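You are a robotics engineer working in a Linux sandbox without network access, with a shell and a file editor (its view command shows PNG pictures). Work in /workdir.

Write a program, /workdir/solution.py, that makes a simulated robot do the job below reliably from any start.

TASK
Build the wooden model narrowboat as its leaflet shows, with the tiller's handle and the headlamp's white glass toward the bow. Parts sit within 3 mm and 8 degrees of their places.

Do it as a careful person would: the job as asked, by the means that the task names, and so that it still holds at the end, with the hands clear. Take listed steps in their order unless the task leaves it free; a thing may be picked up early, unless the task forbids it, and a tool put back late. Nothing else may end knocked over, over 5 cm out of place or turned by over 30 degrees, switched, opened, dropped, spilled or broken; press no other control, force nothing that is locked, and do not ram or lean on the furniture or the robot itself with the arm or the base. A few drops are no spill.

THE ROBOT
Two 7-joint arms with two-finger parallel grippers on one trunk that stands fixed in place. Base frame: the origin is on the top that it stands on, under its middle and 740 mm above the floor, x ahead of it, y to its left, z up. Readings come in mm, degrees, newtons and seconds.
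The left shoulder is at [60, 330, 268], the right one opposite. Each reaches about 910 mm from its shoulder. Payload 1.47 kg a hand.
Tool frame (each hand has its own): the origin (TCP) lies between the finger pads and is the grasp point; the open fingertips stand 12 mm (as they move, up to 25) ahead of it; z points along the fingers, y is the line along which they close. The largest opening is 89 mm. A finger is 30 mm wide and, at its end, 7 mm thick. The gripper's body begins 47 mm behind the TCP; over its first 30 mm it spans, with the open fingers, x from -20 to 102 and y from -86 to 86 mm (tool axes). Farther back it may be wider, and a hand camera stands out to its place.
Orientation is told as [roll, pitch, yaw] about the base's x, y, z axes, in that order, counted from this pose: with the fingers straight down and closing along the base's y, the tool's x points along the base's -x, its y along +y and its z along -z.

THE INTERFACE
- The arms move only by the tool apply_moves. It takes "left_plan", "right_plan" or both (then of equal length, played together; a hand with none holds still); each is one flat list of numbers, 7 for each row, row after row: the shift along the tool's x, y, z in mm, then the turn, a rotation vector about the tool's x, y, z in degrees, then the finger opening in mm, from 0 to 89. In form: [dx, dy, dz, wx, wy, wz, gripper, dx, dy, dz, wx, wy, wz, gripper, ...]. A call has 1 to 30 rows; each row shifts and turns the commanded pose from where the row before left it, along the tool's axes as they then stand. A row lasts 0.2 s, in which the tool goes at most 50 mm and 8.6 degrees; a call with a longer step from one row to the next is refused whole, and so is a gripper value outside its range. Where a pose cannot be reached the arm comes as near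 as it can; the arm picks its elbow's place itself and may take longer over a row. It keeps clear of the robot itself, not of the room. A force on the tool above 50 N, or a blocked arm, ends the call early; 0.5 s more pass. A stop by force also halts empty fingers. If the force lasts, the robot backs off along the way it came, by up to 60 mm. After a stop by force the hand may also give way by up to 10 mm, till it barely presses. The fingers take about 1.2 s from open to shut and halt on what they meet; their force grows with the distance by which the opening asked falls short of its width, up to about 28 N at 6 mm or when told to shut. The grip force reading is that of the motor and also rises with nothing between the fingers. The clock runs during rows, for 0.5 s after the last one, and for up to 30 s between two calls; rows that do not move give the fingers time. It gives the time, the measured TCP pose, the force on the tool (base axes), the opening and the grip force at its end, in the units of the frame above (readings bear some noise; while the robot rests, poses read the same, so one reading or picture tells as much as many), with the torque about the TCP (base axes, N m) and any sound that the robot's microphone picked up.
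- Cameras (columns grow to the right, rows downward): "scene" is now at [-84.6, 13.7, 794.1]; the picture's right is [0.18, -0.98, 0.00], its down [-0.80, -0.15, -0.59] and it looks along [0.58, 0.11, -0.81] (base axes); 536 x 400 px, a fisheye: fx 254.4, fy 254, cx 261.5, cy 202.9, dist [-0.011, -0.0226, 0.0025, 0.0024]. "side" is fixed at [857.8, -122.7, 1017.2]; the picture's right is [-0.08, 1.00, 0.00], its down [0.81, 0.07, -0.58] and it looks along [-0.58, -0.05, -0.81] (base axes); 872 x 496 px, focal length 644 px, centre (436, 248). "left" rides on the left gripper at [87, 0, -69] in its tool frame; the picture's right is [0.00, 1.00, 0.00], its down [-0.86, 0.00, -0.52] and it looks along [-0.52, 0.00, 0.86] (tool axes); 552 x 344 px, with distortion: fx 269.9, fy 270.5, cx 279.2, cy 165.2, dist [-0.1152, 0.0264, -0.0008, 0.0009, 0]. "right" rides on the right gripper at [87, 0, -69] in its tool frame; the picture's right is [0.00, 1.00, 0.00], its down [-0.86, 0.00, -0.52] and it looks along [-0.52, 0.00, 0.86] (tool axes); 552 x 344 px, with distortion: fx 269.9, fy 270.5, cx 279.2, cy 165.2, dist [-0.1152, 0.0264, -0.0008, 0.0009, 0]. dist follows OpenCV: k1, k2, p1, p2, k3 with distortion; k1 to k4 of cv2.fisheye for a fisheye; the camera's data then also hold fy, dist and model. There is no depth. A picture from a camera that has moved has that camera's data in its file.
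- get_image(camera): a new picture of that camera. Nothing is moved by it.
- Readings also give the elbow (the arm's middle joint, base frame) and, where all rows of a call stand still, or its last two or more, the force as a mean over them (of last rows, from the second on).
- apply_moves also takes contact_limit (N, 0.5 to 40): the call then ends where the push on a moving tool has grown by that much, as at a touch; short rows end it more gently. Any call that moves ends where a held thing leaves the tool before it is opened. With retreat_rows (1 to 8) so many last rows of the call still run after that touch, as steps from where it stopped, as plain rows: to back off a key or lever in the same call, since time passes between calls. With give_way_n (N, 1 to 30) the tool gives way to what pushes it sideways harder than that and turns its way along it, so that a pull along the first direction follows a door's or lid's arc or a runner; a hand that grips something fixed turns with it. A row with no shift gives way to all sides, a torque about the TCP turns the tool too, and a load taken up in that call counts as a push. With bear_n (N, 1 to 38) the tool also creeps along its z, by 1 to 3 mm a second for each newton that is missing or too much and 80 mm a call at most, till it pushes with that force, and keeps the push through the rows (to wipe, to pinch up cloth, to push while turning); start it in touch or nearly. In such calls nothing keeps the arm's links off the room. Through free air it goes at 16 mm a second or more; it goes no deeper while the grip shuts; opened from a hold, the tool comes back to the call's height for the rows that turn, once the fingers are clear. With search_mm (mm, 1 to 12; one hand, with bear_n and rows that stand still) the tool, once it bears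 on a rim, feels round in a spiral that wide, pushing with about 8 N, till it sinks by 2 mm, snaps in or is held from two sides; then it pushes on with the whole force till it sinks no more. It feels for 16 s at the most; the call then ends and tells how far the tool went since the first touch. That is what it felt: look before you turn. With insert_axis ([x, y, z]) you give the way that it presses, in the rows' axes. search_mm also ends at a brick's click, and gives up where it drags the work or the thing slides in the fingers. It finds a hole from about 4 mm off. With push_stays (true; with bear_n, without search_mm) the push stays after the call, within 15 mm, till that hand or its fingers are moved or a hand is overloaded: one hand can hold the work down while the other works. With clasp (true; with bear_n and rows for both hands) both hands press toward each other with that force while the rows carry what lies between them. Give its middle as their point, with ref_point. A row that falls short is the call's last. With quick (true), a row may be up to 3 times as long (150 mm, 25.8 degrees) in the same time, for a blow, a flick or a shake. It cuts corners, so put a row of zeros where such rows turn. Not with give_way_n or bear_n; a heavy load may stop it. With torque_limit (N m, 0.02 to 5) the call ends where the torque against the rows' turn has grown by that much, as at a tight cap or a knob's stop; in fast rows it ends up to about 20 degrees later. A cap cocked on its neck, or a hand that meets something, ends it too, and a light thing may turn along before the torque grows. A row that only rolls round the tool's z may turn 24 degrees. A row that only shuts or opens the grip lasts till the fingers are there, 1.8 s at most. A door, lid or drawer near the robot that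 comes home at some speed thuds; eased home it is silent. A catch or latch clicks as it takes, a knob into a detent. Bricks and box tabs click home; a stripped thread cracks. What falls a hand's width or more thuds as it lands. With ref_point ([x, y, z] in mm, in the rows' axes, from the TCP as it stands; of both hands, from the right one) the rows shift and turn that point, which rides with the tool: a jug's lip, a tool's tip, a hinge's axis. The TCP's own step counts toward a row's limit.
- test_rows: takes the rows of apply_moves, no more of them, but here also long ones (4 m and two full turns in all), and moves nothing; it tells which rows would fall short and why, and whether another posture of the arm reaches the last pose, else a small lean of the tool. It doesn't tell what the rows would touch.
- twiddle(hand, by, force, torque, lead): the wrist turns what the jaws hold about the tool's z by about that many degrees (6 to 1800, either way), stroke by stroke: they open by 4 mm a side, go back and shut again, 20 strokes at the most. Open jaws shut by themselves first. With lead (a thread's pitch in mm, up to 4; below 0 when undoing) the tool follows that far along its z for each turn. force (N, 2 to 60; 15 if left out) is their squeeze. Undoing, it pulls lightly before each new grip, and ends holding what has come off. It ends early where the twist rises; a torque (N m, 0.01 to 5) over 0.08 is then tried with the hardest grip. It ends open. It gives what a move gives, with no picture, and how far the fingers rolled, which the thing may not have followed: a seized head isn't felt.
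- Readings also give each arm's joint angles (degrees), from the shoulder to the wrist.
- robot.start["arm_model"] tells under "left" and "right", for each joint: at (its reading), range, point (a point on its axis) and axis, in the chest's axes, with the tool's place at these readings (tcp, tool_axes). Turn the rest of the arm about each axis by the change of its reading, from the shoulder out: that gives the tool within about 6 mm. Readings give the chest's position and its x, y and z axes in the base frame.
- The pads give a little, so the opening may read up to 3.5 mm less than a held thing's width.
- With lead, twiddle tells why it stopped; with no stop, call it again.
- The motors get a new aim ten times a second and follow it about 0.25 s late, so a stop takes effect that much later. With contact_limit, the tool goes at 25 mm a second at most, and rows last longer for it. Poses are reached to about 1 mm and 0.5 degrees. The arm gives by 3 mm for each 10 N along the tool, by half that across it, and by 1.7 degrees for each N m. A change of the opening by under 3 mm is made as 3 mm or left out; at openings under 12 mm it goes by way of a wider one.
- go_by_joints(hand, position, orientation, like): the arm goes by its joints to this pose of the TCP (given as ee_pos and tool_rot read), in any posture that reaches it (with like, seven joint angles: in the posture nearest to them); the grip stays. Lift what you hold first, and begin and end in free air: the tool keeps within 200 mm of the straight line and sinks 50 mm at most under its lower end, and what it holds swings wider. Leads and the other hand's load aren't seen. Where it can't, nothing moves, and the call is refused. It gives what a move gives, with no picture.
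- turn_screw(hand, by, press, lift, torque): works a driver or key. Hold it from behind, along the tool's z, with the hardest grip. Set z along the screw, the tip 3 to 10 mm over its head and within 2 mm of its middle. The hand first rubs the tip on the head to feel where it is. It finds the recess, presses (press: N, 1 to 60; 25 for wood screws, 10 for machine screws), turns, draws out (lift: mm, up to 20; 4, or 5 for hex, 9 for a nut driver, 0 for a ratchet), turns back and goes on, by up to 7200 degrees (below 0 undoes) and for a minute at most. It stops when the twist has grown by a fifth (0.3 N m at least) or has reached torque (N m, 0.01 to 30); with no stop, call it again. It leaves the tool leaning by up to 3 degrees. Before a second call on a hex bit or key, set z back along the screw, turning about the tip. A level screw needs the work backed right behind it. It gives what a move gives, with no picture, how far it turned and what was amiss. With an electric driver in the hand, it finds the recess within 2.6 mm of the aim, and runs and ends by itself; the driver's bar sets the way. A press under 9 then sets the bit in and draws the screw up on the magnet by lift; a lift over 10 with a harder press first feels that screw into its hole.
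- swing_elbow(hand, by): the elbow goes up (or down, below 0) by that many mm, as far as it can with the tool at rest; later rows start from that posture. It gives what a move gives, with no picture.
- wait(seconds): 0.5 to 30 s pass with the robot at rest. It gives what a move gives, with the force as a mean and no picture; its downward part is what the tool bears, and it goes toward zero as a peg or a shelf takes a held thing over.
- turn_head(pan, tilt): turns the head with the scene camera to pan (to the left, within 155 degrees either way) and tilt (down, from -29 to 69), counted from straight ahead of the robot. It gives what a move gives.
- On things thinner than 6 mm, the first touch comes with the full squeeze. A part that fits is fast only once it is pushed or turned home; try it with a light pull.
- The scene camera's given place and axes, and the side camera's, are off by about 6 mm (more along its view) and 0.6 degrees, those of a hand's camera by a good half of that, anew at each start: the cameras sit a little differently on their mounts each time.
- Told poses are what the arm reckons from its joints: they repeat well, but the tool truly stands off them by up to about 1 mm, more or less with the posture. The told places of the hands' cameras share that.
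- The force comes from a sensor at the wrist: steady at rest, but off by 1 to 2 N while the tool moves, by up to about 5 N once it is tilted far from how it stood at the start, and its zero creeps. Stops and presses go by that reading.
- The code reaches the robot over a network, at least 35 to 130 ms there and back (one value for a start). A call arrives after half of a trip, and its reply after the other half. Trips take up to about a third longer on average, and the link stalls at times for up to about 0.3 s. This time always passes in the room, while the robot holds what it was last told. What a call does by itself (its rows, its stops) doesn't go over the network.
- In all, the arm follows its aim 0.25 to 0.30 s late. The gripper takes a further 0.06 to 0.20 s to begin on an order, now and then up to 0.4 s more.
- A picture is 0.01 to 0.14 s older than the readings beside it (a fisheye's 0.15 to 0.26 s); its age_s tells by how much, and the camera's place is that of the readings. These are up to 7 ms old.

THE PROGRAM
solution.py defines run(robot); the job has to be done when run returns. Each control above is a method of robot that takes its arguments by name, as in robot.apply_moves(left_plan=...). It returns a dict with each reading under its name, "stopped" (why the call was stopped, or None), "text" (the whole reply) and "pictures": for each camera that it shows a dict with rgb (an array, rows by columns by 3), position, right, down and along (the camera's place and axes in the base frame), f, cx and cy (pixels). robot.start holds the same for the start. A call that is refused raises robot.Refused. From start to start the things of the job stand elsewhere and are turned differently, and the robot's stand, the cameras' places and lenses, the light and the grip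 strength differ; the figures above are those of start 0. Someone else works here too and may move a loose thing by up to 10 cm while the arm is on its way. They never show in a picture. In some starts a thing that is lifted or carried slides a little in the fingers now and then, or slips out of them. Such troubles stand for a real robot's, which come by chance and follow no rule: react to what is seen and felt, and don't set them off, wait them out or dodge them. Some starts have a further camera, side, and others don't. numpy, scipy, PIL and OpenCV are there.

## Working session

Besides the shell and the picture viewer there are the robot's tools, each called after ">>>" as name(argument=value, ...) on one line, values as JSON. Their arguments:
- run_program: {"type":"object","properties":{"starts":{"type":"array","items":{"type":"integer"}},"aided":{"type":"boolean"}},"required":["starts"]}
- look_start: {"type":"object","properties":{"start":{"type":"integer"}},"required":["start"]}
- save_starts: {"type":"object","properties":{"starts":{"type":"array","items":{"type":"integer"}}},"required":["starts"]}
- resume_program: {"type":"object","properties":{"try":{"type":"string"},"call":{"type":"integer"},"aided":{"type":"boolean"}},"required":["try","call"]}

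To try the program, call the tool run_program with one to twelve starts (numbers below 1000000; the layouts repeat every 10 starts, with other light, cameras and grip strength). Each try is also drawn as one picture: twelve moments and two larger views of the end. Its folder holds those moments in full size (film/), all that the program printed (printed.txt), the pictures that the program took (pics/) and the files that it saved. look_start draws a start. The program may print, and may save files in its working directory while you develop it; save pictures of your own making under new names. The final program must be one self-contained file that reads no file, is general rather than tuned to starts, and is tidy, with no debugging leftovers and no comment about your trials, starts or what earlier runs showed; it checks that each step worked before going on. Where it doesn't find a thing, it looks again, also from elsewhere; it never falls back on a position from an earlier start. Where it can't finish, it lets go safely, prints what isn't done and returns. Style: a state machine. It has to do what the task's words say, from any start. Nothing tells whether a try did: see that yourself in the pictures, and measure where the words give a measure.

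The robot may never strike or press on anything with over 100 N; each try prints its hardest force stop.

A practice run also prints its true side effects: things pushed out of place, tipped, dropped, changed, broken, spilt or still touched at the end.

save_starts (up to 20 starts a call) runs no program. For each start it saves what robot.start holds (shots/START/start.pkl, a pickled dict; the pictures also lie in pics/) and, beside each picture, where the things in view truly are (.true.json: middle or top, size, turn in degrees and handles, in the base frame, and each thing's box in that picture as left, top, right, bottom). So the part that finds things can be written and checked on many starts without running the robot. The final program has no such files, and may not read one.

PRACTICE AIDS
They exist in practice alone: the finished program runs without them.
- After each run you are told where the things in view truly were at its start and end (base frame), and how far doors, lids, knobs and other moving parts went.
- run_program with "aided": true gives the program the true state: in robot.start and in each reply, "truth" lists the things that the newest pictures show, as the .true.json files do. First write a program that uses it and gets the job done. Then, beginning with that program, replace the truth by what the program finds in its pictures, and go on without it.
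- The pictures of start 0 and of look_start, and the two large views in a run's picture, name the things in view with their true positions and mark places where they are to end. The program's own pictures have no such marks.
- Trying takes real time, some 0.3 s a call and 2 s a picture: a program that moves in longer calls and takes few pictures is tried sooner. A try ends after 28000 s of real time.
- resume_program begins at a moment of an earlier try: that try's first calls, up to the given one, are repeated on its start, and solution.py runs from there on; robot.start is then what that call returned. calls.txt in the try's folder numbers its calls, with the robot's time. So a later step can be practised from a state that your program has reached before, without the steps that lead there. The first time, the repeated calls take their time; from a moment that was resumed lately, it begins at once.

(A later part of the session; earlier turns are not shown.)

```bash
cd /workdir; cat src/a_geometry.py src/b_kit.py
```

```text
"""Builds the wooden model narrowboat with two arms and their hand cameras.

Lengths are in mm, angles in degrees, poses are 4x4 matrices in the base frame.
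"""
import collections
import contextlib
import dataclasses
import enum
import functools
import itertools

import cv2
import numpy as np
from scipy.linalg import block_diag
from scipy.spatial import ConvexHull
from scipy.spatial.transform import Rotation

# ---------------------------------------------------------------- geometry

X, Y, Z = np.eye(3)
FINGERS_DOWN = np.diag([-1.0, 1.0, -1.0])


def unit(v):
    v = np.asarray(v, float)
    return v / (np.linalg.norm(v, axis=-1, keepdims=True) + 1e-12)


def frame(position=(0, 0, 0), rotation=None):
    pose = np.eye(4)
    pose[:3, 3] = position
    if rotation is not None:
        pose[:3, :3] = rotation
    return pose


def turn(rotvec):
    return frame(rotation=Rotation.from_rotvec(rotvec, degrees=True).as_matrix())


def flat(x, y, yaw, z=0.0):
    return frame((x, y, z)) @ turn(Z * yaw)


def raised(pose, height):
    return frame(Z * height) @ pose


def inverse(pose):
    return frame(-pose[:3, :3].T @ pose[:3, 3], pose[:3, :3].T)


def carry(pose, points):
    return np.asarray(points, float) @ pose[:3, :3].T + pose[:3, 3]


def nudge(pose, step, pivot=(0, 0, 0)):
    """The pose shifted by step[:3] and turned by step[3:] about its point `pivot` (outer axes)."""
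    centre = carry(pose, pivot)
    return frame(centre + step[:3]) @ turn(step[3:]) @ frame(-centre) @ pose


def rotvec_of(pose):
    return Rotation.from_matrix(pose[:3, :3]).as_rotvec(degrees=True)


def angle_between(a, b):
    return np.degrees(np.arccos(np.clip((unit(a) * unit(b)).sum(-1), -1, 1)))


def swing(a, b):
    """The least turn that takes direction a to direction b."""
    axis = np.cross(unit(a), unit(b))
    if np.linalg.norm(axis) < 1e-9:
        axis = np.cross(a, X if abs(unit(a)[0]) < 0.9 else Y)
    return turn(unit(axis) * angle_between(a, b))


def gap_between(a, b, point=(0, 0, 0)):
    """How far two poses differ: distance of `point`, and angle."""
    return (np.linalg.norm(carry(a, point) - carry(b, point)),
            np.linalg.norm(rotvec_of(inverse(a) @ b)))


def yaw_of(pose):
    return np.degrees(np.arctan2(pose[1, 0], pose[0, 0]))


class Solid:
    """A convex body between two outlines that have equally many corners."""

    def __init__(self, low, high, paint):
        self.low, self.high, self.paint = np.array(low, float), np.array(high, float), paint
        low, high = self.low, self.high
        self.corners = np.vstack([low, high])
        self.centre, self.least, self.most = self.corners.mean(0), self.corners.min(0), self.corners.max(0)
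        self.radius = float(np.linalg.norm(self.corners - self.centre, axis=1).max())
        low2, high2 = np.roll(low, -1, 0), np.roll(high, -1, 0)
        caps = [np.cross(a, b).sum(0) for a, b in ((low, low2), (high, high2))]
        normals = unit(np.vstack([np.cross(high2 - low, high - low2), caps]))
        anchors = np.vstack([low, low[0], high[0]])
        self.normals = normals * np.sign(((anchors - self.centre) * normals).sum(1))[:, None]
        self.offsets = (self.normals * anchors).sum(1)

    def moved(self, pose):
        return Solid(carry(pose, self.low), carry(pose, self.high), self.paint)

    def clearance(self, points):
        """A lower bound of the points' distances from the body; below 0 inside it."""
        return (points @ self.normals.T - self.offsets).max(-1)

    def edges(self):
        """Each edge's two ends and two faces."""
        n = len(self.low)
        for i in range(n):
            yield self.low[i], self.low[(i + 1) % n], i, n
            yield self.high[i], self.high[(i + 1) % n], i, n + 1
            yield self.low[i], self.high[i], i, (i - 1) % n

    def triangles(self):
        """Each triangle of the surface and its face."""
        n, low, high = len(self.low), self.low, self.high
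        for i in range(n):
            j = (i + 1) % n
            yield (low[i], low[j], high[j]), i
            yield (low[i], high[j], high[i]), i
            yield (low[i], low[j], low.mean(0)), n
            yield (high[i], high[j], high.mean(0)), n + 1


def prism(outline, bottom, top, paint):
    return Solid([(x, y, bottom) for x, y in outline], [(x, y, top) for x, y in outline], paint)


def box(xs, ys, zs, paint):
    (a, b), (c, d) = xs, ys
    return prism([(a, c), (b, c), (b, d), (a, d)], *zs, paint)


def block(length, width, bottom, top, paint, x=0.0):
    return box((x - length / 2, x + length / 2), (-width / 2, width / 2), (bottom, top), paint)


def lathe(profile, paint, x=0.0, sides=20):
    """The solids of a turned piece; its profile lists (radius, height)."""
    a = np.arange(sides) * 2 * np.pi / sides
    rings = [np.c_[x + r * np.cos(a), r * np.sin(a), np.full(sides, z)] for r, z in profile]
    return [Solid(low, high, paint) for low, high in zip(rings, rings[1:]) if high[0, 2] > low[0, 2]]


def rod(radius, bottom, top, paint, x=0.0, sides=20):
    return lathe([(radius, bottom), (radius, top)], paint, x, sides)


def mirrored(half):
    return list(half) + [(x, -y) for x, y in reversed(half)]


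def moved(solids, pose):
    return [solid.moved(pose) for solid in solids]


def cast(solids, origin, rays):
    """Depth, paint (-1 for a miss) and normal of what each unit ray meets first."""
    depth = np.full(len(rays), np.inf)
    paint = np.full(len(rays), -1)
    normal = np.zeros((len(rays), 3))
    for solid in solids:
        to_centre = solid.centre - origin
        near = np.flatnonzero(to_centre @ to_centre - (rays @ to_centre) ** 2 < solid.radius ** 2)
        if not len(near):
            continue
        slope = rays[near] @ solid.normals.T
        reach = (solid.offsets - solid.normals @ origin) / np.where(slope == 0, 1e-12, slope)
        entries = np.where(slope < 0, reach, -np.inf)
        entry = entries.max(1)
        hit = (entry < np.where(slope >= 0, reach, np.inf).min(1)) & (entry > 0) & (entry < depth[near])
        depth[near[hit]], paint[near[hit]] = entry[hit], solid.paint
        normal[near[hit]] = solid.normals[entries[hit].argmax(1)]
    return depth, paint, normal


class Shape:
    """Solids in a thing's own frame, with points spread over their edges and their surface."""

    def __init__(self, solids, step=1.5, samples=400):
        self.solids = solids
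        self.corners = np.vstack([solid.corners for solid in solids])
        self.corners = self.corners[ConvexHull(self.corners).vertices]
        self.centre = (self.corners.min(0) + self.corners.max(0)) / 2
        self.radius = float(np.linalg.norm(self.corners - self.centre, axis=1).max())
        self._spread_on_edges(step)
        self._spread_on_surface(samples)

    def _spread_on_edges(self, step):
        rows = []
        for solid in self.solids:
            for a, b, one, other in solid.edges():
                length = np.linalg.norm(b - a)
                if length > 0.8:
                    count = max(1, round(length / step), min(3, round(length / 1.5)))
                    rest = np.r_[(b - a) / length, solid.normals[one], solid.normals[other]]
                    rows += [np.r_[a + (b - a) * (k + 0.5) / count, rest] for k in range(count)]
        rows = np.array(rows)
        rows = rows[self.clearance(rows[:, :3]) > -0.05]
        self.edge, self.tangent, self.face_a, self.face_b = np.hsplit(rows, 4)

    def _spread_on_surface(self, samples):
        faces = [(corners, solid.normals[face], solid.paint)
                 for solid in self.solids for corners, face in solid.triangles()]
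        corners, normals, paints = (np.array(column) for column in zip(*faces))
        areas = np.linalg.norm(np.cross(corners[:, 1] - corners[:, 0], corners[:, 2] - corners[:, 0]), axis=1) / 2
        chosen = np.searchsorted(np.cumsum(areas), (np.arange(samples) + 0.5) / samples * areas.sum())
        shares = np.random.default_rng(0).dirichlet([1, 1, 1], samples)
        points = (corners[chosen] * shares[:, :, None]).sum(1)
        bare = self.clearance(points + 0.01 * normals[chosen]) > 0
        self.skin, self.skin_normal, self.skin_paint = points[bare], normals[chosen][bare], paints[chosen][bare]
        self.skin_area = areas.sum() / samples

    def clearance(self, points):
        return np.min([solid.clearance(points) for solid in self.solids], axis=0)


# ---------------------------------------------------------------- the kit

RED, GREEN, BLUE, ORANGE, YELLOW, BRASS, BLACK, CREAM, GREY, WALNUT, PINE, WHITE, TABLE = range(13)
INK = 0.03  # thickness given to painted marks and to the mouths of holes
DECK, CABIN_HEIGHT, ROOF_THICKNESS = 42.0, 34.0, 9.0
BOARD_HEIGHT, REST_HEIGHT = 16.0, 12.0
DECK_OUTLINE = mirrored([(-190, 12), (-183, 25), (-165, 34), (110, 34), (140, 29), (170, 17), (192, 2)])
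SIDEWAYS = frame(rotation=[[0, 0, 1], [1, 0, 0], [0, 1, 0]])  # stands a drawing up, facing along x


def dowel(bottom, top, x=0.0, paint=PINE):
    return rod(2.9, bottom, top, paint, x, sides=12)


def hull_solids():
    strake = np.add(DECK_OUTLINE, np.sign(DECK_OUTLINE))
    solids = [prism(DECK_OUTLINE, 12.4, 30, BLACK), prism(strake, 29.4, 31.3, CREAM),
              prism(DECK_OUTLINE, 30, DECK, GREY), block(6.4, 24.6, DECK, DECK + INK, BLACK, 125)]
    solids += [block(6.4, 6.4, DECK, DECK + INK, BLACK, x) for x in (-172, 163)]
    for x in (-129, -81, -58, -30, -7, 90):
        solids += dowel(DECK, DECK + 8.5, x)
    return solids


def plinth_solids():
    layers = [block(420 - 2 * inset, 100 - 2 * inset, z, z + 1, WALNUT).low
              for inset, z in ((2.6, 0), (0, 2.6), (0, 9.8), (2.6, 12.4))]
    return [Solid(low, high, WALNUT) for low, high in zip(layers, layers[1:])]


def cabin_solids(length, paint, peg):
    solids = [block(length, 56, 0, CABIN_HEIGHT, paint)]
    for end in (-1, 1):
        solids += rod(3.4, -INK, 0, BLACK, end * (length / 2 - 11), sides=12)
    return solids + (dowel(CABIN_HEIGHT, CABIN_HEIGHT + 8) if peg else [])


def roof_solids():
    top = ROOF_THICKNESS
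    solids = [block(245, 58, 0, top, CREAM)] + rod(8, top, top + 8, PINE, 27.5)
    solids += [box((-118.5, 118.5), (side * 24.5, side * 28.7), (top, top + 2), RED) for side in (-1, 1)]
    for x in (-107.5, -85.5, -55.5, -15.5, 61, 101.5):
        solids += rod(3.2, -INK, top + INK, BLACK, x, sides=12)
    return solids


def striped(heights, paints, piece):
    return [solid for low, high, paint in zip(heights, heights[1:], itertools.cycle(paints))
            for solid in piece(low, high, paint)]


def chimney_solids():
    return dowel(-7.5, 0) + striped([0, 20, 23.3, 26.2, 29.5, 32.4, 35.7, 36.4], [BLACK, BRASS],
                                    lambda low, high, paint: rod(6.8, low, high, paint))


def can_solids():
    def belt(low, high, paint):
        return lathe([(10.5 - low / 36, low), (10.5 - high / 36, high)], paint)

    return (dowel(-7.5, 0) + striped([0, 2, 4.4, 14.6, 17, 18], [YELLOW, RED], belt)
            + lathe([(10, 18), (7.2, 21.5), (6.7, 24.4), (2, 26)], YELLOW))


def vent_solids():
    return dowel(-7.5, 0, paint=BRASS) + lathe(
        [(7, 0), (7, 5), (10, 5), (10, 11), (7.7, 13.4), (4.2, 15)], BRASS)


def ring_solids():
    angles = np.linspace(0, 2 * np.pi, 21)
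    return [prism([(r * np.cos(t), r * np.sin(t)) for r, t in ((8.7, a), (16.5, a), (16.5, b), (8.7, b))],
                  0, 9, ORANGE) for a, b in zip(angles, angles[1:])]


def tiller_solids():
    post = striped([0, 10.2, 15, 24.1, 28.9, 49.3], [RED, CREAM],
                   lambda low, high, paint: [block(12, 12, low, high, paint)])
    handle = moved(rod(2.9, 0, 27.6, CREAM, sides=12), frame((0, 0, 40.6)) @ turn(Y * 82))
    return [block(6, 6, -9, 0, PINE)] + post + handle


def lamp_solids():
    drum = lathe([(5.2, -7.8), (7.9, -4.2), (7.9, 7)], BRASS) + lathe([(6.8, 7), (3, 8.9)], WHITE)
    return [block(6, 6, -9, 0, BRASS), block(10.8, 10.8, 0, 11, BRASS)] + moved(drum, frame((0, 0, 19)) @ SIDEWAYS)


def bow_board_solids():
    def diamond(size, depth, paint):
        return prism([(size, 18), (0, 18 + size), (-size, 18), (0, 18 - size)], -depth, depth, paint)

    plate = prism([(25.7, 0), (25.7, 10), (6, 40), (-6, 40), (-25.7, 10), (-25.7, 0)], -4, 4, BLUE)
    return [block(6, 24, -9, 0, PINE)] + moved(
        [plate, diamond(13.3, 4 + INK, CREAM), diamond(6.1, 4 + 2 * INK, RED)], SIDEWAYS)


def peg_board_solids():
    top = BOARD_HEIGHT
    solids = [block(210, 140, 0, top, WALNUT)]
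    for x in (-78, -26, 26, 78):
        solids += moved(rod(4, top, top + INK, BLACK, x, sides=12), frame(35 * Y))
    return solids + moved([block(8, 8, top, top + INK, BLACK, x) for x in (-26, 26)], frame(-35 * Y))


def roof_rest_solids():
    return [block(12, 60, 0, REST_HEIGHT, PINE, x) for x in (-75, 75)] + [block(138, 12, 0, 4, PINE)]


def leaflet_solids(height=258):
    foot = [(0, -210, 4), (2, -210, 4), (2, 210, 4), (0, 210, 4)]
    return [Solid(foot, np.add(foot, (0.575 * height, 0, height)), WHITE)]


@dataclasses.dataclass
class Pinch:
    """Two faces by which a part can be held: the axis across them, their distance, and the patch they share."""
    axis: np.ndarray
    width: float
    least: tuple
    most: tuple
    flaw: float = 0.0
    rough: bool = False  # whether the part may turn as the fingers shut
    ledges: tuple = ()  # the part's own planes that the fingertips have to stay above: direction and level


@dataclasses.dataclass(eq=False)
class Kind:
    """A kind of thing: its shape, the paints that give it away, and how it can lie and be held."""
    name: str
    shape: Shape
    keys: tuple
    downs: tuple = ()  # directions in its own frame that may point at the table, besides -z
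    folds: int = 1  # in how many turns about its z it is the same
    pinches: tuple = ()
    perch: float = 0.0  # the height of its origin when it sits on its holder
    count: int = 1
    tippy: bool = False  # whether it would topple if it were stood upright on the table
    lookalikes: tuple = ()  # turns about its z after which it looks much the same, but is not
    sought: Shape = None  # what is matched in a rough search, if not its shape

    def __post_init__(self):
        self.sought = self.sought or self.shape
        self.rests = [self.grounded(swing(down, -Z)) for down in (-Z, *self.downs)]
        self.stands = self.rests[self.tippy:]
        self.turns = [turn(Z * 360 * k / self.folds) for k in range(self.folds)]
        self.small = self.shape.radius < 38

    def grounded(self, pose, level=0.0):
        return frame(Z * (level - carry(pose, self.shape.corners)[:, 2].min())) @ pose


def leaning(*angles):
    return tuple(carry(turn(X * angle), -Z) for angle in angles)


def cabin(name, length, paint, peg):
    top = CABIN_HEIGHT
    pinches = (Pinch(Y, 56, (-16, 0, 4), (16, 0, top)), Pinch(Z, top, (-24, -28, top / 2), (24, 28, top / 2), 9))
    if length < 75:
        pinches += (Pinch(X, length, (0, -16, 4), (0, 16, top), 4),)
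    return Kind(name, Shape(cabin_solids(length, paint, peg), 2.5), (paint,),
                (X, Y, unit((0, 0.28, 1)) if peg else Z), 2, pinches)


ROUND = 24
QUARTERS = [turn(Z * angle) for angle in (0, 90, 180, 270)]
HULL = Kind("hull", Shape(plinth_solids() + hull_solids(), 4, 2400), (GREY,))
PEG_BOARD = Kind("peg board", Shape(peg_board_solids(), 4), (WALNUT,),
                 sought=Shape(peg_board_solids() + [block(270, 200, 0, INK, TABLE)], 50, 900))
LEAFLET = Kind("leaflet", Shape(leaflet_solids(), 6), (WHITE,),
               sought=Shape(leaflet_solids(70) + [box((-24, -2), (-235, 235), (0, INK), TABLE)], 50, 600))
RED_CABIN, BLUE_CABIN = cabin("red cabin", 70, RED, True), cabin("blue cabin", 50, BLUE, False)
GREEN_CABIN = cabin("green cabin", 119, GREEN, True)
ROOF = Kind("roof", Shape(roof_solids(), 3), (CREAM,), leaning(90, 168), 1,
            (Pinch(Y, 58, (-16, 0, 0), (16, 0, ROOF_THICKNESS)),
             Pinch(X, 16, (27.5, 0, ROOF_THICKNESS), (27.5, 0, 17), 4, ledges=((Z, ROOF_THICKNESS),))),
            REST_HEIGHT, lookalikes=QUARTERS[2:3])
CHIMNEY = Kind("chimney", Shape(chimney_solids()), (BLACK, BRASS), leaning(90, 180), ROUND,
               (Pinch(Y, 13.6, (0, 0, 0), (0, 0, 36)),))
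CAN = Kind("water can", Shape(can_solids()), (YELLOW,), leaning(91.6, 150), ROUND,
           (Pinch(Y, 20.6, (0, 0, 0), (0, 0, 18)),))
VENT = Kind("vent", Shape(vent_solids()), (BRASS,), leaning(60, 90, 180), ROUND,
            (Pinch(Y, 20, (0, 0, 5), (0, 0, 11)),), count=2)
RING = Kind("life ring", Shape(ring_solids()), (ORANGE,), leaning(25, 50, 90), ROUND,
            (Pinch(Y, 33, (0, 0, 0), (0, 0, 9)),))
TILLER = Kind("tiller", Shape(tiller_solids()), (RED,), (Y, -Y, -X), 1,
              (Pinch(X, 12, (0, -6, 0), (0, 6, 25)), Pinch(Y, 12, (-6, 0, 20), (6, 0, 49))), tippy=True)
LAMP = Kind("headlamp", Shape(lamp_solids()), (BRASS,), tuple(unit(np.array([X, -X, Y, -Y]) - 0.18 * Z)), 1,
            (Pinch(Y, 15.8, (-4.2, 0, 17), (7, 0, 21)), Pinch(X, 16.7, (0, -2.5, 16.5), (0, 2.5, 21.5), 3)),
            lookalikes=QUARTERS[1:])
BOW_BOARD = Kind("bow board", Shape(bow_board_solids()), (BLUE,), (X,), 2,
                 (Pinch(Y, 51.4, (-4, 0, 0), (4, 0, 10)), Pinch(X, 8, (0, -12, 0), (0, 12, 30), 4)), BOARD_HEIGHT,
                 tippy=True)
FIXTURES, CABINS = (HULL, PEG_BOARD, LEAFLET), (RED_CABIN, BLUE_CABIN, GREEN_CABIN)

ROOF_LEVEL = DECK + CABIN_HEIGHT
ROOF_TOP = ROOF_LEVEL + ROOF_THICKNESS
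# The leaflet's order, and each part's seat: along the hull toward the bow, and above the table.
STEPS = ((RED_CABIN, -105, DECK), (BLUE_CABIN, -44, DECK), (GREEN_CABIN, 41.5, DECK), (ROOF, -19.5, ROOF_LEVEL),
         (CHIMNEY, -127, ROOF_TOP), (CAN, -75, ROOF_TOP), (RING, 8, ROOF_TOP), (VENT, -35, ROOF_TOP),
         (VENT, 82, ROOF_TOP), (TILLER, -172, DECK), (BOW_BOARD, 125, DECK), (LAMP, 163, DECK))
AWAY_FROM_NEIGHBOUR = {BLUE_CABIN: 1, GREEN_CABIN: 1, TILLER: -1}  # along the hull, where the gap is a narrow one
PARTS = tuple(dict.fromkeys(kind for kind, _, _ in STEPS))


def seated_solids(steps):
    """The solids of some steps' parts, in the hull's frame."""
    return [solid for kind, x, z in (STEPS[step] for step in steps)
            for solid in moved(kind.shape.solids, frame((x, 0, z)))]
```

```bash
cd /workdir; cat src/c_vision.py src/c_vision2.py
```

```text
# ---------------------------------------------------------------- seeing

# For each paint, and last for the table: mean and spread of brightness, redness and blueness (see View._tints).
TINTS = np.array([
    [(-0.45, 0.66, 0.14), (0.32, 0.17, 0.11)], [(-0.73, -0.55, -0.09), (0.30, 0.19, 0.10)],
    [(-0.75, -0.42, 0.65), (0.38, 0.14, 0.14)], [(-0.10, 0.46, -0.25), (0.32, 0.10, 0.20)],
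    [(-0.08, 0.12, -0.55), (0.30, 0.10, 0.20)], [(-0.30, 0.11, -0.56), (0.38, 0.10, 0.22)],
    [(-1.40, -0.06, 0.16), (0.42, 0.07, 0.10)], [(0.22, -0.11, 0.14), (0.20, 0.04, 0.05)],
    [(-0.10, -0.15, 0.23), (0.20, 0.03, 0.04)], [(-0.82, 0.01, 0.18), (0.24, 0.05, 0.06)],
    [(-0.05, 0.01, -0.02), (0.30, 0.05, 0.08)], [(0.03, -0.10, 0.18), (0.25, 0.04, 0.05)],
    [(-0.08, 0.01, -0.01), (0.26, 0.04, 0.055)]], "f4")
TYPICAL_TABLE = np.array([5.2, 0.2, -0.33], "f4")


def paint_evidence(tints):
    """For each paint and for the table, how much each pixel looks like it: from -1 to 1."""
    distances = np.array([np.sqrt(cv2.transform(np.square((tints - mean) / spread), np.ones((1, 3))))
                          for mean, spread in TINTS])
    rival = np.minimum(distances[TABLE], 3.2)
    evidence = np.clip((rival - distances) / 1.5, -1, 1)
    evidence[TABLE] = np.clip(3 - distances[TABLE], -1, 1)
    return evidence.astype("f2")


class Camera:
    """A hand's camera: how it truly sits on its mount, and how the bare table looks to it."""

    def __init__(self, picture, tool):
        self.place = inverse(tool) @ told_pose(picture)
        self.offset = np.eye(4)
        self.table_tints = []  # as seen from high up


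def told_pose(picture):
    axes = np.array([picture["right"], picture["down"], picture["along"]]).T
    return frame(picture["position"], Rotation.from_matrix(axes).as_matrix())


class View:
    """One picture, with what stood in front of the camera as it was taken."""

    def __init__(self, picture, camera, opening):
        self.camera, self.told = camera, told_pose(picture)
        self.tool = self.told @ inverse(camera.place)
        self.fingers = moved(finger_solids(round(opening)), self.tool)
        self.focal = np.array([picture["f"], picture["fy"]], "f4")
        self.middle, self.dist = np.array([picture["cx"], picture["cy"]], "f4"), np.array(picture["dist"], "f4")
        self.colours = cv2.GaussianBlur(picture["rgb"].astype("f4"), (0, 0), 0.6)
        self.size = np.array(self.colours.shape[1::-1])
        self.grid = np.mgrid[0:self.size[0]:2, 0:self.size[1]:2].T + 0.5  # the middles of blocks of four pixels
        self.evidence = paint_evidence(self._tints())

    @property
    def pose(self):
        return self.told @ self.camera.offset

    def _tints(self):
        """Each pixel's brightness, redness and blueness, counted from the table's."""
        tints = np.log(self.colours + 12) @ np.array([[0.5, 1, 0], [0.4, -1, -1], [0.1, 0, 1]], "f4")
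        pixels = self.grid[::3, ::3].reshape(-1, 2).astype(int)
        x, y, _ = self.on_level(pixels, 0).T
        ground = tints[pixels[:, 1], pixels[:, 0]][(x > 0) & (x < 390) & (abs(y) < 480)]
        known = self.camera.table_tints
        table = np.median(known, axis=0) if known else TYPICAL_TABLE
        for spread in [(0.45, 0.05, 0.06)] if known else [(0.7, 0.15, 0.15), (0.5, 0.1, 0.1), (0.5, 0.07, 0.07)]:
            bare = (abs(ground - table) < spread).all(1)
            if bare.sum() > 300:
                table = np.median(ground[bare], axis=0)
        if bare.sum() > 300 and self.pose[2, 3] > 300:
            known.append(table)
        return tints - table

    def pixels(self, points):
        """Where points, given in the camera's frame, show in the picture."""
        depth = np.maximum(points[..., 2], 1)
        x, y = points[..., 0] / depth, points[..., 1] / depth
        k1, k2, p1, p2, k3 = self.dist
        r = np.minimum(x * x + y * y, 4)
        gain = 1 + r * (k1 + r * (k2 + r * k3))
        return np.stack([x * gain + 2 * p1 * x * y + p2 * (r + 2 * x * x),
                         y * gain + p1 * (r + 2 * y * y) + 2 * p2 * x * y], -1) * self.focal + self.middle

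    def rays(self, pixels):
        """The directions of pixels in the base frame."""
        plain = (np.reshape(pixels, (-1, 1, 2)).astype(float) - self.middle) / self.focal
        plain = cv2.undistortPointsIter(plain, np.eye(3), self.dist, None, None, (cv2.TERM_CRITERIA_COUNT, 12, 0))
        return unit(np.c_[plain[:, 0], np.ones(len(plain))]) @ self.pose[:3, :3].T

    def on_level(self, pixels, height):
        eye, rays = self.pose[:3, 3], self.rays(pixels)
        return eye + rays * ((height - eye[2]) / np.minimum(rays[:, 2:], -1e-6))

    def inside(self, pixels, margin=0):
        return ((pixels >= margin) & (pixels <= self.size - 1 - margin)).all(-1)

    def shows(self, points, screens=(), margin=5):
        """Which of some points are in the picture and not hidden."""
        eye = self.pose[:3, 3]
        local = carry(inverse(self.pose), points)
        depth = cast([*self.fingers, *screens], eye, unit(points - eye))[0]
        return self.inside(self.pixels(local), margin) & (local[:, 2] > 20) & (
            depth > np.linalg.norm(local, axis=1) - 2)

    def sample(self, image, pixels):
        pixels = pixels.astype("f4")
        return cv2.remap(image, pixels[..., 0], pixels[..., 1], cv2.INTER_CUBIC, borderMode=cv2.BORDER_REPLICATE)

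    def paint_at(self, pixels, paints):
        """From -1 to 1, how much pixels look like those paints."""
        spots = np.clip(np.rint(pixels), 0, self.size - 1).astype(int)
        return self.evidence[paints, spots[..., 1], spots[..., 0]].astype(float)


def outline(view, shape, pose, screens, margin):
    """The shape's edge points that the view should show: index, pixel, normal there, paints on both sides."""
    seen = inverse(view.pose) @ pose
    eye = inverse(seen)[:3, 3]
    a, b = (((eye - shape.edge) * face).sum(1) > 0 for face in (shape.face_a, shape.face_b))
    points = carry(seen, shape.edge)
    pixels = view.pixels(points)
    sharp = (shape.face_a * shape.face_b).sum(1) < 0.8
    index = np.flatnonzero(((a != b) | (a & b & sharp)) & view.inside(pixels, margin + 2) & (points[:, 2] > 20))
    if not len(index):
        return index, np.zeros((0, 2)), np.zeros((0, 2)), np.zeros((2, 0), int)
    pixels, distance = pixels[index], np.linalg.norm(points[index], axis=1)
    along = view.pixels(points[index] + 0.1 * shape.tangent[index] @ seen[:3, :3].T) - pixels
    normals = unit(along[:, ::-1] * [1, -1])

    def beside(steps):
        return view.rays(np.vstack([pixels + step * normals for step in steps]))

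    depth, paint, facing = (np.array(np.split(part, 2)) for part in
                            cast(shape.solids, eye, beside((-0.3, 0.3)) @ pose[:3, :3]))
    hidden = cast([*view.fingers, *screens], view.pose[:3, 3], beside((-margin, 0, margin)))[0].reshape(3, -1)
    good = (abs(depth.min(0) - distance - 0.75) < 2.25) & (hidden[1] > distance - 1.5)
    good &= hidden.min(0) > distance - 3 - 2 * margin * distance / view.focal[0]
    good &= (paint[0] != paint[1]) | ((facing[0] * facing[1]).sum(1) < 0.5)
    return index[good], pixels[good], normals[good], paint[:, good]


def find_edges(view, pixels, normals, paints, reach):
    """How far along each normal the likeliest edge lies, and how clear it is."""
    steps = np.arange(-reach - 1, reach + 1.01, 0.5)
    spots = pixels[:, None] + steps[:, None] * normals[:, None]
    colours = view.sample(view.colours, spots)
    slope = np.linalg.norm(colours[:, 2:] - colours[:, :-2], axis=2)
    before, here, after = slope[:, :-2], slope[:, 1:-1], slope[:, 2:]
    steps, spots = steps[2:-2], spots[:, 2:-2]
    merit = np.where((here > before) & (here >= after), np.sqrt(here), 0) * np.exp(-0.5 * (steps / reach) ** 2)
    for side, paint in zip((-2, 2), paints):
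        likeness = view.paint_at(spots + side * normals[:, None], paint[:, None])
        merit *= np.where(paint[:, None] < 0, 1, 1.6 + likeness)
    best = np.arange(len(merit)), merit.argmax(1)
    bend = np.minimum(before[best] - 2 * here[best] + after[best], -1e-6)
    shift = steps[best[1]] + np.clip(0.25 * (before[best] - after[best]) / bend, -0.5, 0.5)
    return shift, np.where(merit[best] > 0, np.clip((here[best] - 3) / 9, 0, 1), 0)


def stiffness(shifts, turns, axes=np.eye(3)):
    """How firmly a pose is believed, from its spreads along and about some axes."""
    both = np.kron(np.eye(2), axes)
    return both @ np.diag(np.r_[np.broadcast_to(shifts, 3), np.broadcast_to(turns, 3)] ** -2.0) @ both.T


def depth_belief(view, point, spread):
    """The belief that a point keeps its distance from a camera, which one picture tells poorly."""
    sight = unit(point - view.pose[:3, 3])
    return block_diag(np.outer(sight, sight) / spread ** 2, np.zeros((3, 3)))


def edge_equations(view, shape, pose, screens, reach):
    """How the found edges' misses change with the thing's pose and with the camera's, the misses, their weights."""
    index, pixels, normals, paints = outline(view, shape, pose, screens, max(reach, 2.5))
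    if len(index) < 6:
        return np.zeros((0, 12)), np.zeros(0), np.zeros(0)
    shift, clear = find_edges(view, pixels, normals, paints, reach)
    points = carry(pose, shape.edge[index])
    local = carry(inverse(view.pose), points)
    pull = np.array([((view.pixels(local + 0.01 * axis) - pixels) * normals).sum(1) for axis in np.eye(3)]).T / 0.01
    outer = pull @ view.pose[:3, :3].T
    rates = np.c_[outer, np.radians(np.cross(points - carry(pose, shape.centre), outer)),
                  -pull, -np.radians(np.cross(local, pull))]
    return rates, shift, clear * np.where((paints[0] == paints[1]), 0.4, 1)


@dataclasses.dataclass
class Fit:
    pose: np.ndarray
    support: float  # the share of the outline that lies on edges
    points: int
    firmness: np.ndarray


def refine(shape, pose, views, belief, screens=(), reaches=(4, 2.5, 1.5, 1.5), calibrate=False, start=None):
    """Fits a shape's outline to the pictures, held to `pose` by the 6x6 `belief`.

    With `calibrate`, the views' camera is fitted on its mount as well.
    """
    camera, believed = views[0].camera, pose
    pose = pose if start is None else start
    free = 12 if calibrate else 6
    prior = block_diag(belief, stiffness(4, 0.7))[:free, :free]
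    for reach in reaches:
        parts = [edge_equations(view, shape, pose, screens, reach) for view in views]
        rates, misses, clear = (np.concatenate(column) for column in zip(*parts))
        share = np.concatenate([np.full(len(part[1]), min(1, 60 / (part[2].sum() + 1))) for part in parts])
        drift = np.r_[carry(pose, shape.centre) - carry(believed, shape.centre), rotvec_of(pose @ inverse(believed)),
                      camera.offset[:3, 3], rotvec_of(camera.offset)][:free]
        rates, step, scale = rates[:, :free], np.zeros(free), reach / 4
        for softness in (3, 2, 1.3, 1, 1, 1):
            weights = share * clear / (scale ** 2 + ((misses - rates @ step) / softness) ** 2)
            firmness = rates.T @ (rates * weights[:, None]) + prior
            step = np.linalg.solve(firmness, rates.T @ (weights * misses) - prior @ drift)
        pose = nudge(pose, step[:6], shape.centre)
        if calibrate:
            camera.offset = camera.offset @ frame(step[6:9]) @ turn(step[9:])
    on_edge = (clear > 0.1) & (abs(misses - rates @ step) < 0.8)
    return Fit(pose, on_edge.sum() / max(len(misses), 1), len(misses), firmness[:6, :6])


# ---------------------------------------------------------------- finding things

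FIELD = np.array([(-80, -700), (680, 700)])  # corners of the area in which things are sought
CERTAIN = 0.66  # a merit that needs no second look
COLOURS = (RED, GREEN, BLUE, ORANGE, YELLOW, BRASS)
# For each paint of the large things, the paints that cannot be mistaken for it.
STANDING_OUT = {RED: (CREAM, GREEN, BLUE), GREEN: (CREAM, RED, BLUE), BLUE: (CREAM, RED, GREEN), PINE: (),
                CREAM: (*COLOURS, BLACK), BLACK: (*COLOURS, CREAM), GREY: COLOURS, WALNUT: COLOURS}


class Thing:
    """One thing of a kind, where it is believed to be."""

    def __init__(self, kind, pose, merit=0.0):
        if kind is RING and pose[2, 2] < 0:
            pose = nudge(pose, np.r_[0, 0, 0, 180 * pose[:3, 0]], kind.shape.centre)
        if kind.folds == ROUND:
            up = pose[2, :3]
            pose = pose @ turn(Z * np.degrees(np.arctan2(up[1], up[0])))
        self.kind, self.pose, self.merit = kind, pose, merit
        self.solids = moved(kind.shape.solids, pose)
        self.centre = carry(pose, kind.shape.centre)
        self.bounds = box(*zip(kind.shape.corners.min(0), kind.shape.corners.max(0)), GREY).moved(pose)

    def share_inside(self, other):
        """How much of its surface, pegs aside, lies well within another thing."""
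        skin = self.kind.shape.skin[self.kind.shape.skin[:, 2] > 0]
        return (other.kind.shape.clearance(carry(inverse(other.pose) @ self.pose, skin)) < -1).mean()

    def overlaps(self, other):
        return (max(self.share_inside(other), other.share_inside(self)) > 0.15
                or np.linalg.norm(self.centre - other.centre) < 9)


def rested(kind, pose):
    """The pose, set square on the side that it nearly rests on and on the table that it nearly touches."""
    ups = np.array([carry(spin, rest[2, :3]) for rest in kind.rests for spin in kind.turns]) @ pose[:3, :3].T
    up = ups[ups[:, 2].argmax()]
    if angle_between(up, Z) < 7:
        pose = nudge(pose, np.r_[0, 0, 0, rotvec_of(swing(up, Z))], kind.shape.centre)
    grounded = kind.grounded(pose)
    return grounded if pose[2, 3] - grounded[2, 3] < 2.5 else pose


def solids_of(things):
    return [solid for thing in things for solid in thing.solids]


def cover(view, outlines):
    """The pixels within the convex outlines of some sets of points, and just round them."""
    mask, seen = np.zeros(view.size[::-1], np.uint8), inverse(view.pose)
    for points in outlines:
        local = carry(seen, points)
        if (local[:, 2] > 20).sum() > 2:
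            pixels = np.clip(view.pixels(local[local[:, 2] > 20]), -2000, 2000)
            cv2.fillConvexPoly(mask, cv2.convexHull(np.rint(pixels).astype(np.int32)), 1)
    return cv2.dilate(mask, np.ones((5, 5))) > 0


class Remainder:
    """What a view shows besides the fingers and the things that are known."""

    def __init__(self, view, known):
        self.view, self.evidence = view, view.evidence.astype("f4")
        self.solids = solids_of(thing for thing in known if thing.kind is not LEAFLET)
        large = [thing for thing in known if not thing.kind.small and thing.kind is not LEAFLET]
        expected = cast(solids_of(large), view.pose[:3, 3], view.rays(view.grid))[1].reshape(view.grid.shape[:2])
        covers = [(cover(view, [carry(thing.pose, thing.kind.shape.edge) for thing in known if thing not in large]), ())]
        for paint, others in STANDING_OUT.items():
            mask = cv2.resize((expected == paint).astype(np.uint8), view.size, interpolation=cv2.INTER_NEAREST)
            covers.append((cv2.dilate(mask, np.ones((6, 6))) > 0, others))
        self.ground = self.evidence[TABLE] > 0
        for covered, others in covers:
            for paint in set(range(TABLE)) - set(others):
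                np.minimum(self.evidence[paint], -0.2, out=self.evidence[paint], where=covered)
            self.ground |= covered
        self.hidden = cover(view, [solid.corners for solid in [*view.fingers, *TRUNK]])
        self.hidden[[0, -1]] = self.hidden[:, [0, -1]] = True
        self.evidence[:, self.hidden] = 0

    def painted(self, kind):
        speck = np.ones((2, 2) if kind.small else (5, 5))
        gap = np.ones([2 * int(900 / max(self.view.pose[2, 3], 130)) + 1] * 2)
        mask = (self.evidence[list(kind.keys)].max(0) > 0.6).astype(np.uint8)
        return cv2.morphologyEx(cv2.morphologyEx(mask, cv2.MORPH_OPEN, speck), cv2.MORPH_CLOSE, gap)

    def patches(self, kind):
        """For each patch that could be a thing of that kind: how likely it is one, its pixel, and its place."""
        view, shape = self.view, kind.shape
        count, labels, stats, middles = cv2.connectedComponentsWithStats(self.painted(kind))
        if count == 1:
            return
        eye, rays = view.pose[:3, 3], view.rays(middles[1:])
        behind = eye[2] + np.minimum(cast(self.solids, eye, rays)[0], 1e4) * np.minimum(rays[:, 2], -0.1)
        spots = view.on_level(middles[1:], np.maximum(behind, 0)[:, None] + 12)
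        scale = np.linalg.norm(spots - eye, axis=1) / view.focal[0]
        share = stats[1:, 4] * scale ** 2 / (shape.skin_area * np.isin(shape.skin_paint, kind.keys).sum() / 3)
        within = ((spots[:, :2] > FIELD[0]) & (spots[:, :2] < FIELD[1])).all(1)
        short = stats[1:, 2:4].max(1) * scale < 4 * shape.radius
        for k in np.flatnonzero(within & short & (share > 0.12) & (share < 5)):
            patch = (labels == k + 1).astype(np.uint8)
            around = cv2.dilate(patch, np.ones((15, 15))) > cv2.dilate(patch, np.ones((7, 7)))
            ground = (self.ground[around & ~self.hidden].sum() + 1) / ((around & ~self.hidden).sum() + 2)
            yield min(share[k], 1 / share[k]) * (ground ** 3 if kind.small else 1), middles[k + 1], spots[k]

    def read(self, points, paint):
        """The evidence for a paint at some points, and whether the view shows them."""
        local = carry(inverse(self.view.pose), points)
        x, y = np.moveaxis(np.clip(self.view.pixels(local) + 0.5, 0, self.view.size - 1).astype(int), -1, 0)
        shown = ~self.hidden[y, x] & (local[..., 2] > 20)
        return self.evidence[paint, y, x] * shown, shown

    def denies(self, kind, spot):
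        """Whether the view shows that place plainly, and none of the kind's paints there."""
        points = spot + np.mgrid[-8:9:4, -8:9:4, 0:1].reshape(3, -1).T
        return self.read(points, TABLE)[0].min() > -0.9 and all(
            shown.all() and evidence.max() < 0.3 for evidence, shown in (self.read(points, key) for key in kind.keys))

    def score(self, shape, rotations, places, step):
        """How well the paints of every so many points of a shape match in each of many poses."""
        view, seen = self.view, inverse(self.view.pose)
        rotations = (seen[:3, :3] @ rotations).transpose(0, 2, 1)
        points = shape.skin[::step] @ rotations + carry(seen, places)[:, None]
        facing = -(shape.skin_normal[::step] @ (rotations @ unit(points.mean(1))[:, :, None]))[..., 0]
        spots = np.clip(view.pixels(points.astype("f4")) + 0.5, 0, view.size - 1).astype(int)
        return (np.maximum(facing, 0) * self.evidence[shape.skin_paint[::step], spots[..., 1], spots[..., 0]]).sum(1)


def rough_poses(kind, remainders, starts, tumbled):
    """The best poses near some starting ones, sought by sliding and turning them: on their level, or any way."""
    shape, random = kind.shape, np.random.default_rng(0)
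    headings = np.arange(0, 360 / (2 if kind.folds == 2 else 1), 30)
    turned = [(k, nudge(start, np.r_[0, 0, 0, Z * heading], shape.centre)) for k, start in enumerate(starts)
              for heading in (headings[:1] if kind.folds == ROUND and abs(start[2, 2]) > 0.99 else headings)]
    origins, poses = map(np.array, zip(*turned))
    rotations, centres = poses[:, :3, :3], poses[:, :3, :3] @ shape.centre + poses[:, :3, 3]
    brood, step = 16 if kind.small and not tumbled else 32, len(shape.skin) // 110 + 1
    stride = min(shape.radius, 80) / 3 if tumbled else shape.radius / 3
    spread = np.array([stride, stride, 0.6 * stride * tumbled, 14 * tumbled, 14 * tumbled, 14])
    for size in np.geomspace(1, 0.08, 12 if tumbled else 7):
        steps = random.normal(0, size, (len(centres), brood, 6)) * spread
        steps *= random.uniform(0.3 - 0.3 * tumbled, 1.3, steps.shape) * (np.arange(brood) > 0)[:, None]
        spins = Rotation.from_rotvec(steps[..., 3:].reshape(-1, 3), degrees=True).as_matrix().reshape(-1, brood, 3, 3)
        tried, middles = spins @ rotations[:, None], centres[:, None] + steps[..., :3]
        middles[..., 2] = np.maximum(middles[..., 2], (tried[..., 2, :] @ (shape.centre - shape.corners).T).max(-1))
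        places = (middles - tried @ shape.centre).reshape(-1, 3)
        scores = sum(part.score(shape, tried.reshape(-1, 3, 3), places, step if size > 0.3 else 1)
                     for part in remainders).reshape(-1, brood)
        rows = np.argsort(-scores.max(1))
        leaders = np.sort(np.unique(origins[rows], return_index=True)[1])
        rows = np.r_[rows[leaders], np.delete(rows, leaders)][:max(16, int(0.75 * len(rows)))]
        best = rows, scores[rows].argmax(1)
        origins, rotations, centres, scores = origins[rows], tried[best], middles[best], scores[best]
    kept = []
    for origin, rotation, centre, score in zip(origins, rotations, centres, scores):
        pose = frame(centre - rotation @ shape.centre, rotation)
        if score > max(0, 0.65 * scores[0]) and all(
                (origin != k and not tumbled) or difference(kind, pose, other)[1] > 24 for k, other in kept):
            kept.append((origin, pose))
    return [pose for _, pose in kept[:len(starts) + (4 if kind.small else 1)]]


def difference(kind, a, b):
    """Distance and angle between two poses of a kind, as far as they can be told apart."""
    apart = gap_between(a, b, kind.shape.centre)[0]
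    if kind.folds == ROUND:
        angle = angle_between(a[:3, 2], b[:3, 2])
        return apart, min(angle, 180 - angle) if kind is RING else angle
    return apart, min(gap_between(a @ spin, b)[1] for spin in kind.turns)


def merit_of(shape, pose, views, screens):
    """From 0 to 1, how well the pictures bear a pose out: by its edges, its paints, and what lies round it."""
    edges, spill, paints = [], [], []
    for view in views:
        index, pixels, normals, sides = outline(view, shape, pose, screens, 2.5)
        if len(index) < 6:
            continue
        shift, clear = find_edges(view, pixels, normals, sides, 2)
        telling = (sides[0] != sides[1]) & (sides != PINE).all(0)
        edges += list(((clear > 0.1) * np.exp(-0.5 * (shift / 0.9) ** 2))[telling])
        outside = pixels + np.where(sides[0] < 0, -4, 4)[:, None] * normals
        spill += list(view.paint_at(outside, sides.max(0))[telling & (sides.min(0) < 0)] > 0.5)
        skin = carry(pose, shape.skin)
        facing = (unit(view.pose[:3, 3] - skin) * (shape.skin_normal @ pose[:3, :3].T)).sum(1) > 0.3
        bare = facing & (shape.skin_paint != PINE) & view.shows(skin, screens, 2)
        paints += list(view.paint_at(view.pixels(carry(inverse(view.pose), skin[bare])), shape.skin_paint[bare]))
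    if min(len(edges), len(spill), len(paints)) < 10:
        return 0.0
    return np.mean(edges) * (1 - 0.7 * np.mean(spill)) * np.clip(0.5 + 0.6 * np.mean(paints), 0, 1)


def seeing(views, kind, pose, most=3):
    """The views that show most of a thing, nearest first."""
    points = carry(pose, kind.shape.skin[::len(kind.shape.skin) // 24])
    shares = [view.shows(points).mean() for view in views]
    ranks = [np.linalg.norm(view.pose[:3, 3] - points.mean(0)) / (share + 0.01) for view, share in zip(views, shares)]
    return [views[k] for k in np.argsort(ranks) if shares[k] > (0.4 if kind.small else 0.2)][:most]


def sharpen(kind, pose, views, screens, tumbled=False):
    """The thing near a rough pose, fitted to its edges."""
    lift, tilt = (5, 8) if tumbled else (1.5, 6) if kind.small else (0.25, 0.4)
    belief = stiffness((8, 8, lift), (tilt, tilt, 12 if kind.small else 5))
    pose = refine(kind.shape, pose, views, belief, screens, (8, 5, 3, 2, 1.5)).pose
    return Thing(kind, pose, merit_of(kind.shape, pose, views, screens))


def sightings(kind, remainders):
    """Each patch of a kind's paints once, the likeliest first: how likely, its view, its pixel and its place."""
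    patches = [(fit * 0.3 ** sum(kind.small and other.denies(kind, spot) for other in remainders if other is not part),
                part.view, pixel, spot) for part in remainders for fit, pixel, spot in part.patches(kind)]
    kept = []
    for fit, view, pixel, spot in sorted(patches, key=lambda patch: -patch[0]):
        if fit > 0.08 and all(np.linalg.norm(spot - other) > kind.shape.radius + 6 for *_, other in kept):
            kept.append((fit, view, pixel, spot))
    return kept


def explain(kind, view, pixel, remainders, screens, tumbled):
    """The thing of that kind that best explains the patch at a pixel, or None."""
    eye, ray = view.pose[:3, 3], view.rays(pixel)[0]
    rests = kind.rests + ([frame(Z * kind.perch)] if kind.perch else [])
    depth, _, normal = cast(screens, eye, ray[None])
    level = (eye + depth[0] * ray)[2] if normal[0, 2] > 0.9 else 0
    if tumbled:
        downs = [down for down in itertools.product((-1, 0, 1), repeat=3) if 0 < np.abs(down).sum() < 3
                 and (kind.folds == 1 or down[1] >= 0) and (kind.folds != ROUND or down[0] == 0)]
        rests = [kind.grounded(swing(down, -Z), level) for down in downs]
    elif level:
        rests += [raised(rest, level) for rest in [*kind.rests, np.eye(4)]]
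    centres = [carry(rest, kind.shape.centre) for rest in rests]
    starts = [frame(view.on_level(pixel, centre[2])[0] - centre) @ rest for rest, centre in zip(rests, centres)]
    views = [part.view for part in remainders]
    near = views if tumbled else [view] + seeing(views, kind, starts[0])

    def best(poses):
        return max((sharpen(kind, pose, seeing(views, kind, pose) or [view], screens, tumbled) for pose in poses),
                   key=lambda thing: thing.merit, default=None)

    thing = best(rough_poses(kind, [part for part in remainders if part.view in near], starts, tumbled)[:10])
    other = thing and best(thing.pose @ spin for spin in kind.lookalikes)
    return other if other and other.merit > thing.merit else thing


def discover(kinds, views, known, near=None, tumbled=False):
    """The things of some kinds that the views show besides those known; each patch goes to the kind it fits best.

    They are sought lying on one of their sides or, if `tumbled`, leaning any way.
    """
    remainders, screens, offers = [Remainder(view, known) for view in views], solids_of(known), []
    for kind in kinds:
        places = [place for place in sightings(kind, remainders)
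                  if near is None or np.linalg.norm((place[3] - near)[:2]) < 20 + kind.shape.radius + 30 * tumbled]
        for _, view, pixel, _ in places[:4]:
            thing = explain(kind, view, pixel, remainders, screens, tumbled)
            if thing and thing.merit > 0.3:
                offers.append(thing)
                if thing.merit > CERTAIN and not kind.small:
                    break
    found = []
    for thing in sorted(offers, key=lambda offer: -offer.merit):
        wanted = sum(other.kind is thing.kind for other in found) < thing.kind.count
        if wanted and not any(thing.overlaps(other) for other in found + known):
            found.append(thing)
    return found


def identify(kinds, views, known, spot):
    """The thing of one of some kinds that close views show at a place, however it lies; or None."""
    found = discover(kinds, views, known, spot)[:1]
    merit = max([thing.merit for thing in found] + [0.4])
    if merit < 0.85 and (len(kinds) <= 2 or (found and merit < CERTAIN)):
        leaning = discover(kinds if len(kinds) <= 2 else [found[0].kind], views, known, spot, tumbled=True)
        found = [thing for thing in leaning if thing.merit > merit + 0.05] + found
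    return next((thing for thing in found if thing.merit > 0.4), None)


def find_fixture(kind, views, known, cell=6):
    """A large thing that stands level, found by matching its top against maps of the whole field; or None."""
    shape, remainders = kind.sought, [Remainder(view, known) for view in views]
    grid = np.moveaxis(np.mgrid[FIELD[0, 0]:FIELD[1, 0]:cell, FIELD[0, 1]:FIELD[1, 1]:cell, 0:1], 0, -1)[:, :, 0]
    upward = shape.skin_normal[:, 2] > 0.3
    layers = np.c_[shape.skin_paint, np.rint(shape.skin[:, 2] / 8) * 8].astype(int)
    rim, headings, (rows, columns) = int(shape.radius / cell) + 12, np.arange(0, 360, 4), grid.shape[:2]
    scores = np.zeros((len(headings), rows, columns), "f4")
    for paint, height in np.unique(layers[upward], axis=0):
        points = shape.skin[upward & (layers == (paint, height)).all(1)]
        evidence, shown = np.sum([part.read(grid + Z * height, paint) for part in remainders], axis=0)
        chart = np.pad(evidence / (shown + 0.3), rim).astype("f4")
        for score, heading in zip(scores, headings):
            for i, j in np.rint(carry(turn(Z * heading), points)[:, :2] / cell).astype(int) + rim:
                score += chart[i:i + rows, j:j + columns]
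    things = []
    for _ in range(3):
        k, row, column = np.unravel_index(scores.argmax(), scores.shape)
        pose = flat(*grid[row, column, :2], headings[k])
        things.append(sharpen(kind, pose, seeing(views, kind, pose) or views, solids_of(known)))
        alike = (headings - headings[k] + 20) % 360 <= 40
        scores[alike, max(row - 4, 0):row + 5, max(column - 4, 0):column + 5] = -np.inf
    best = max(things, key=lambda thing: thing.merit)
    return best if best.merit > 0.3 else None
```

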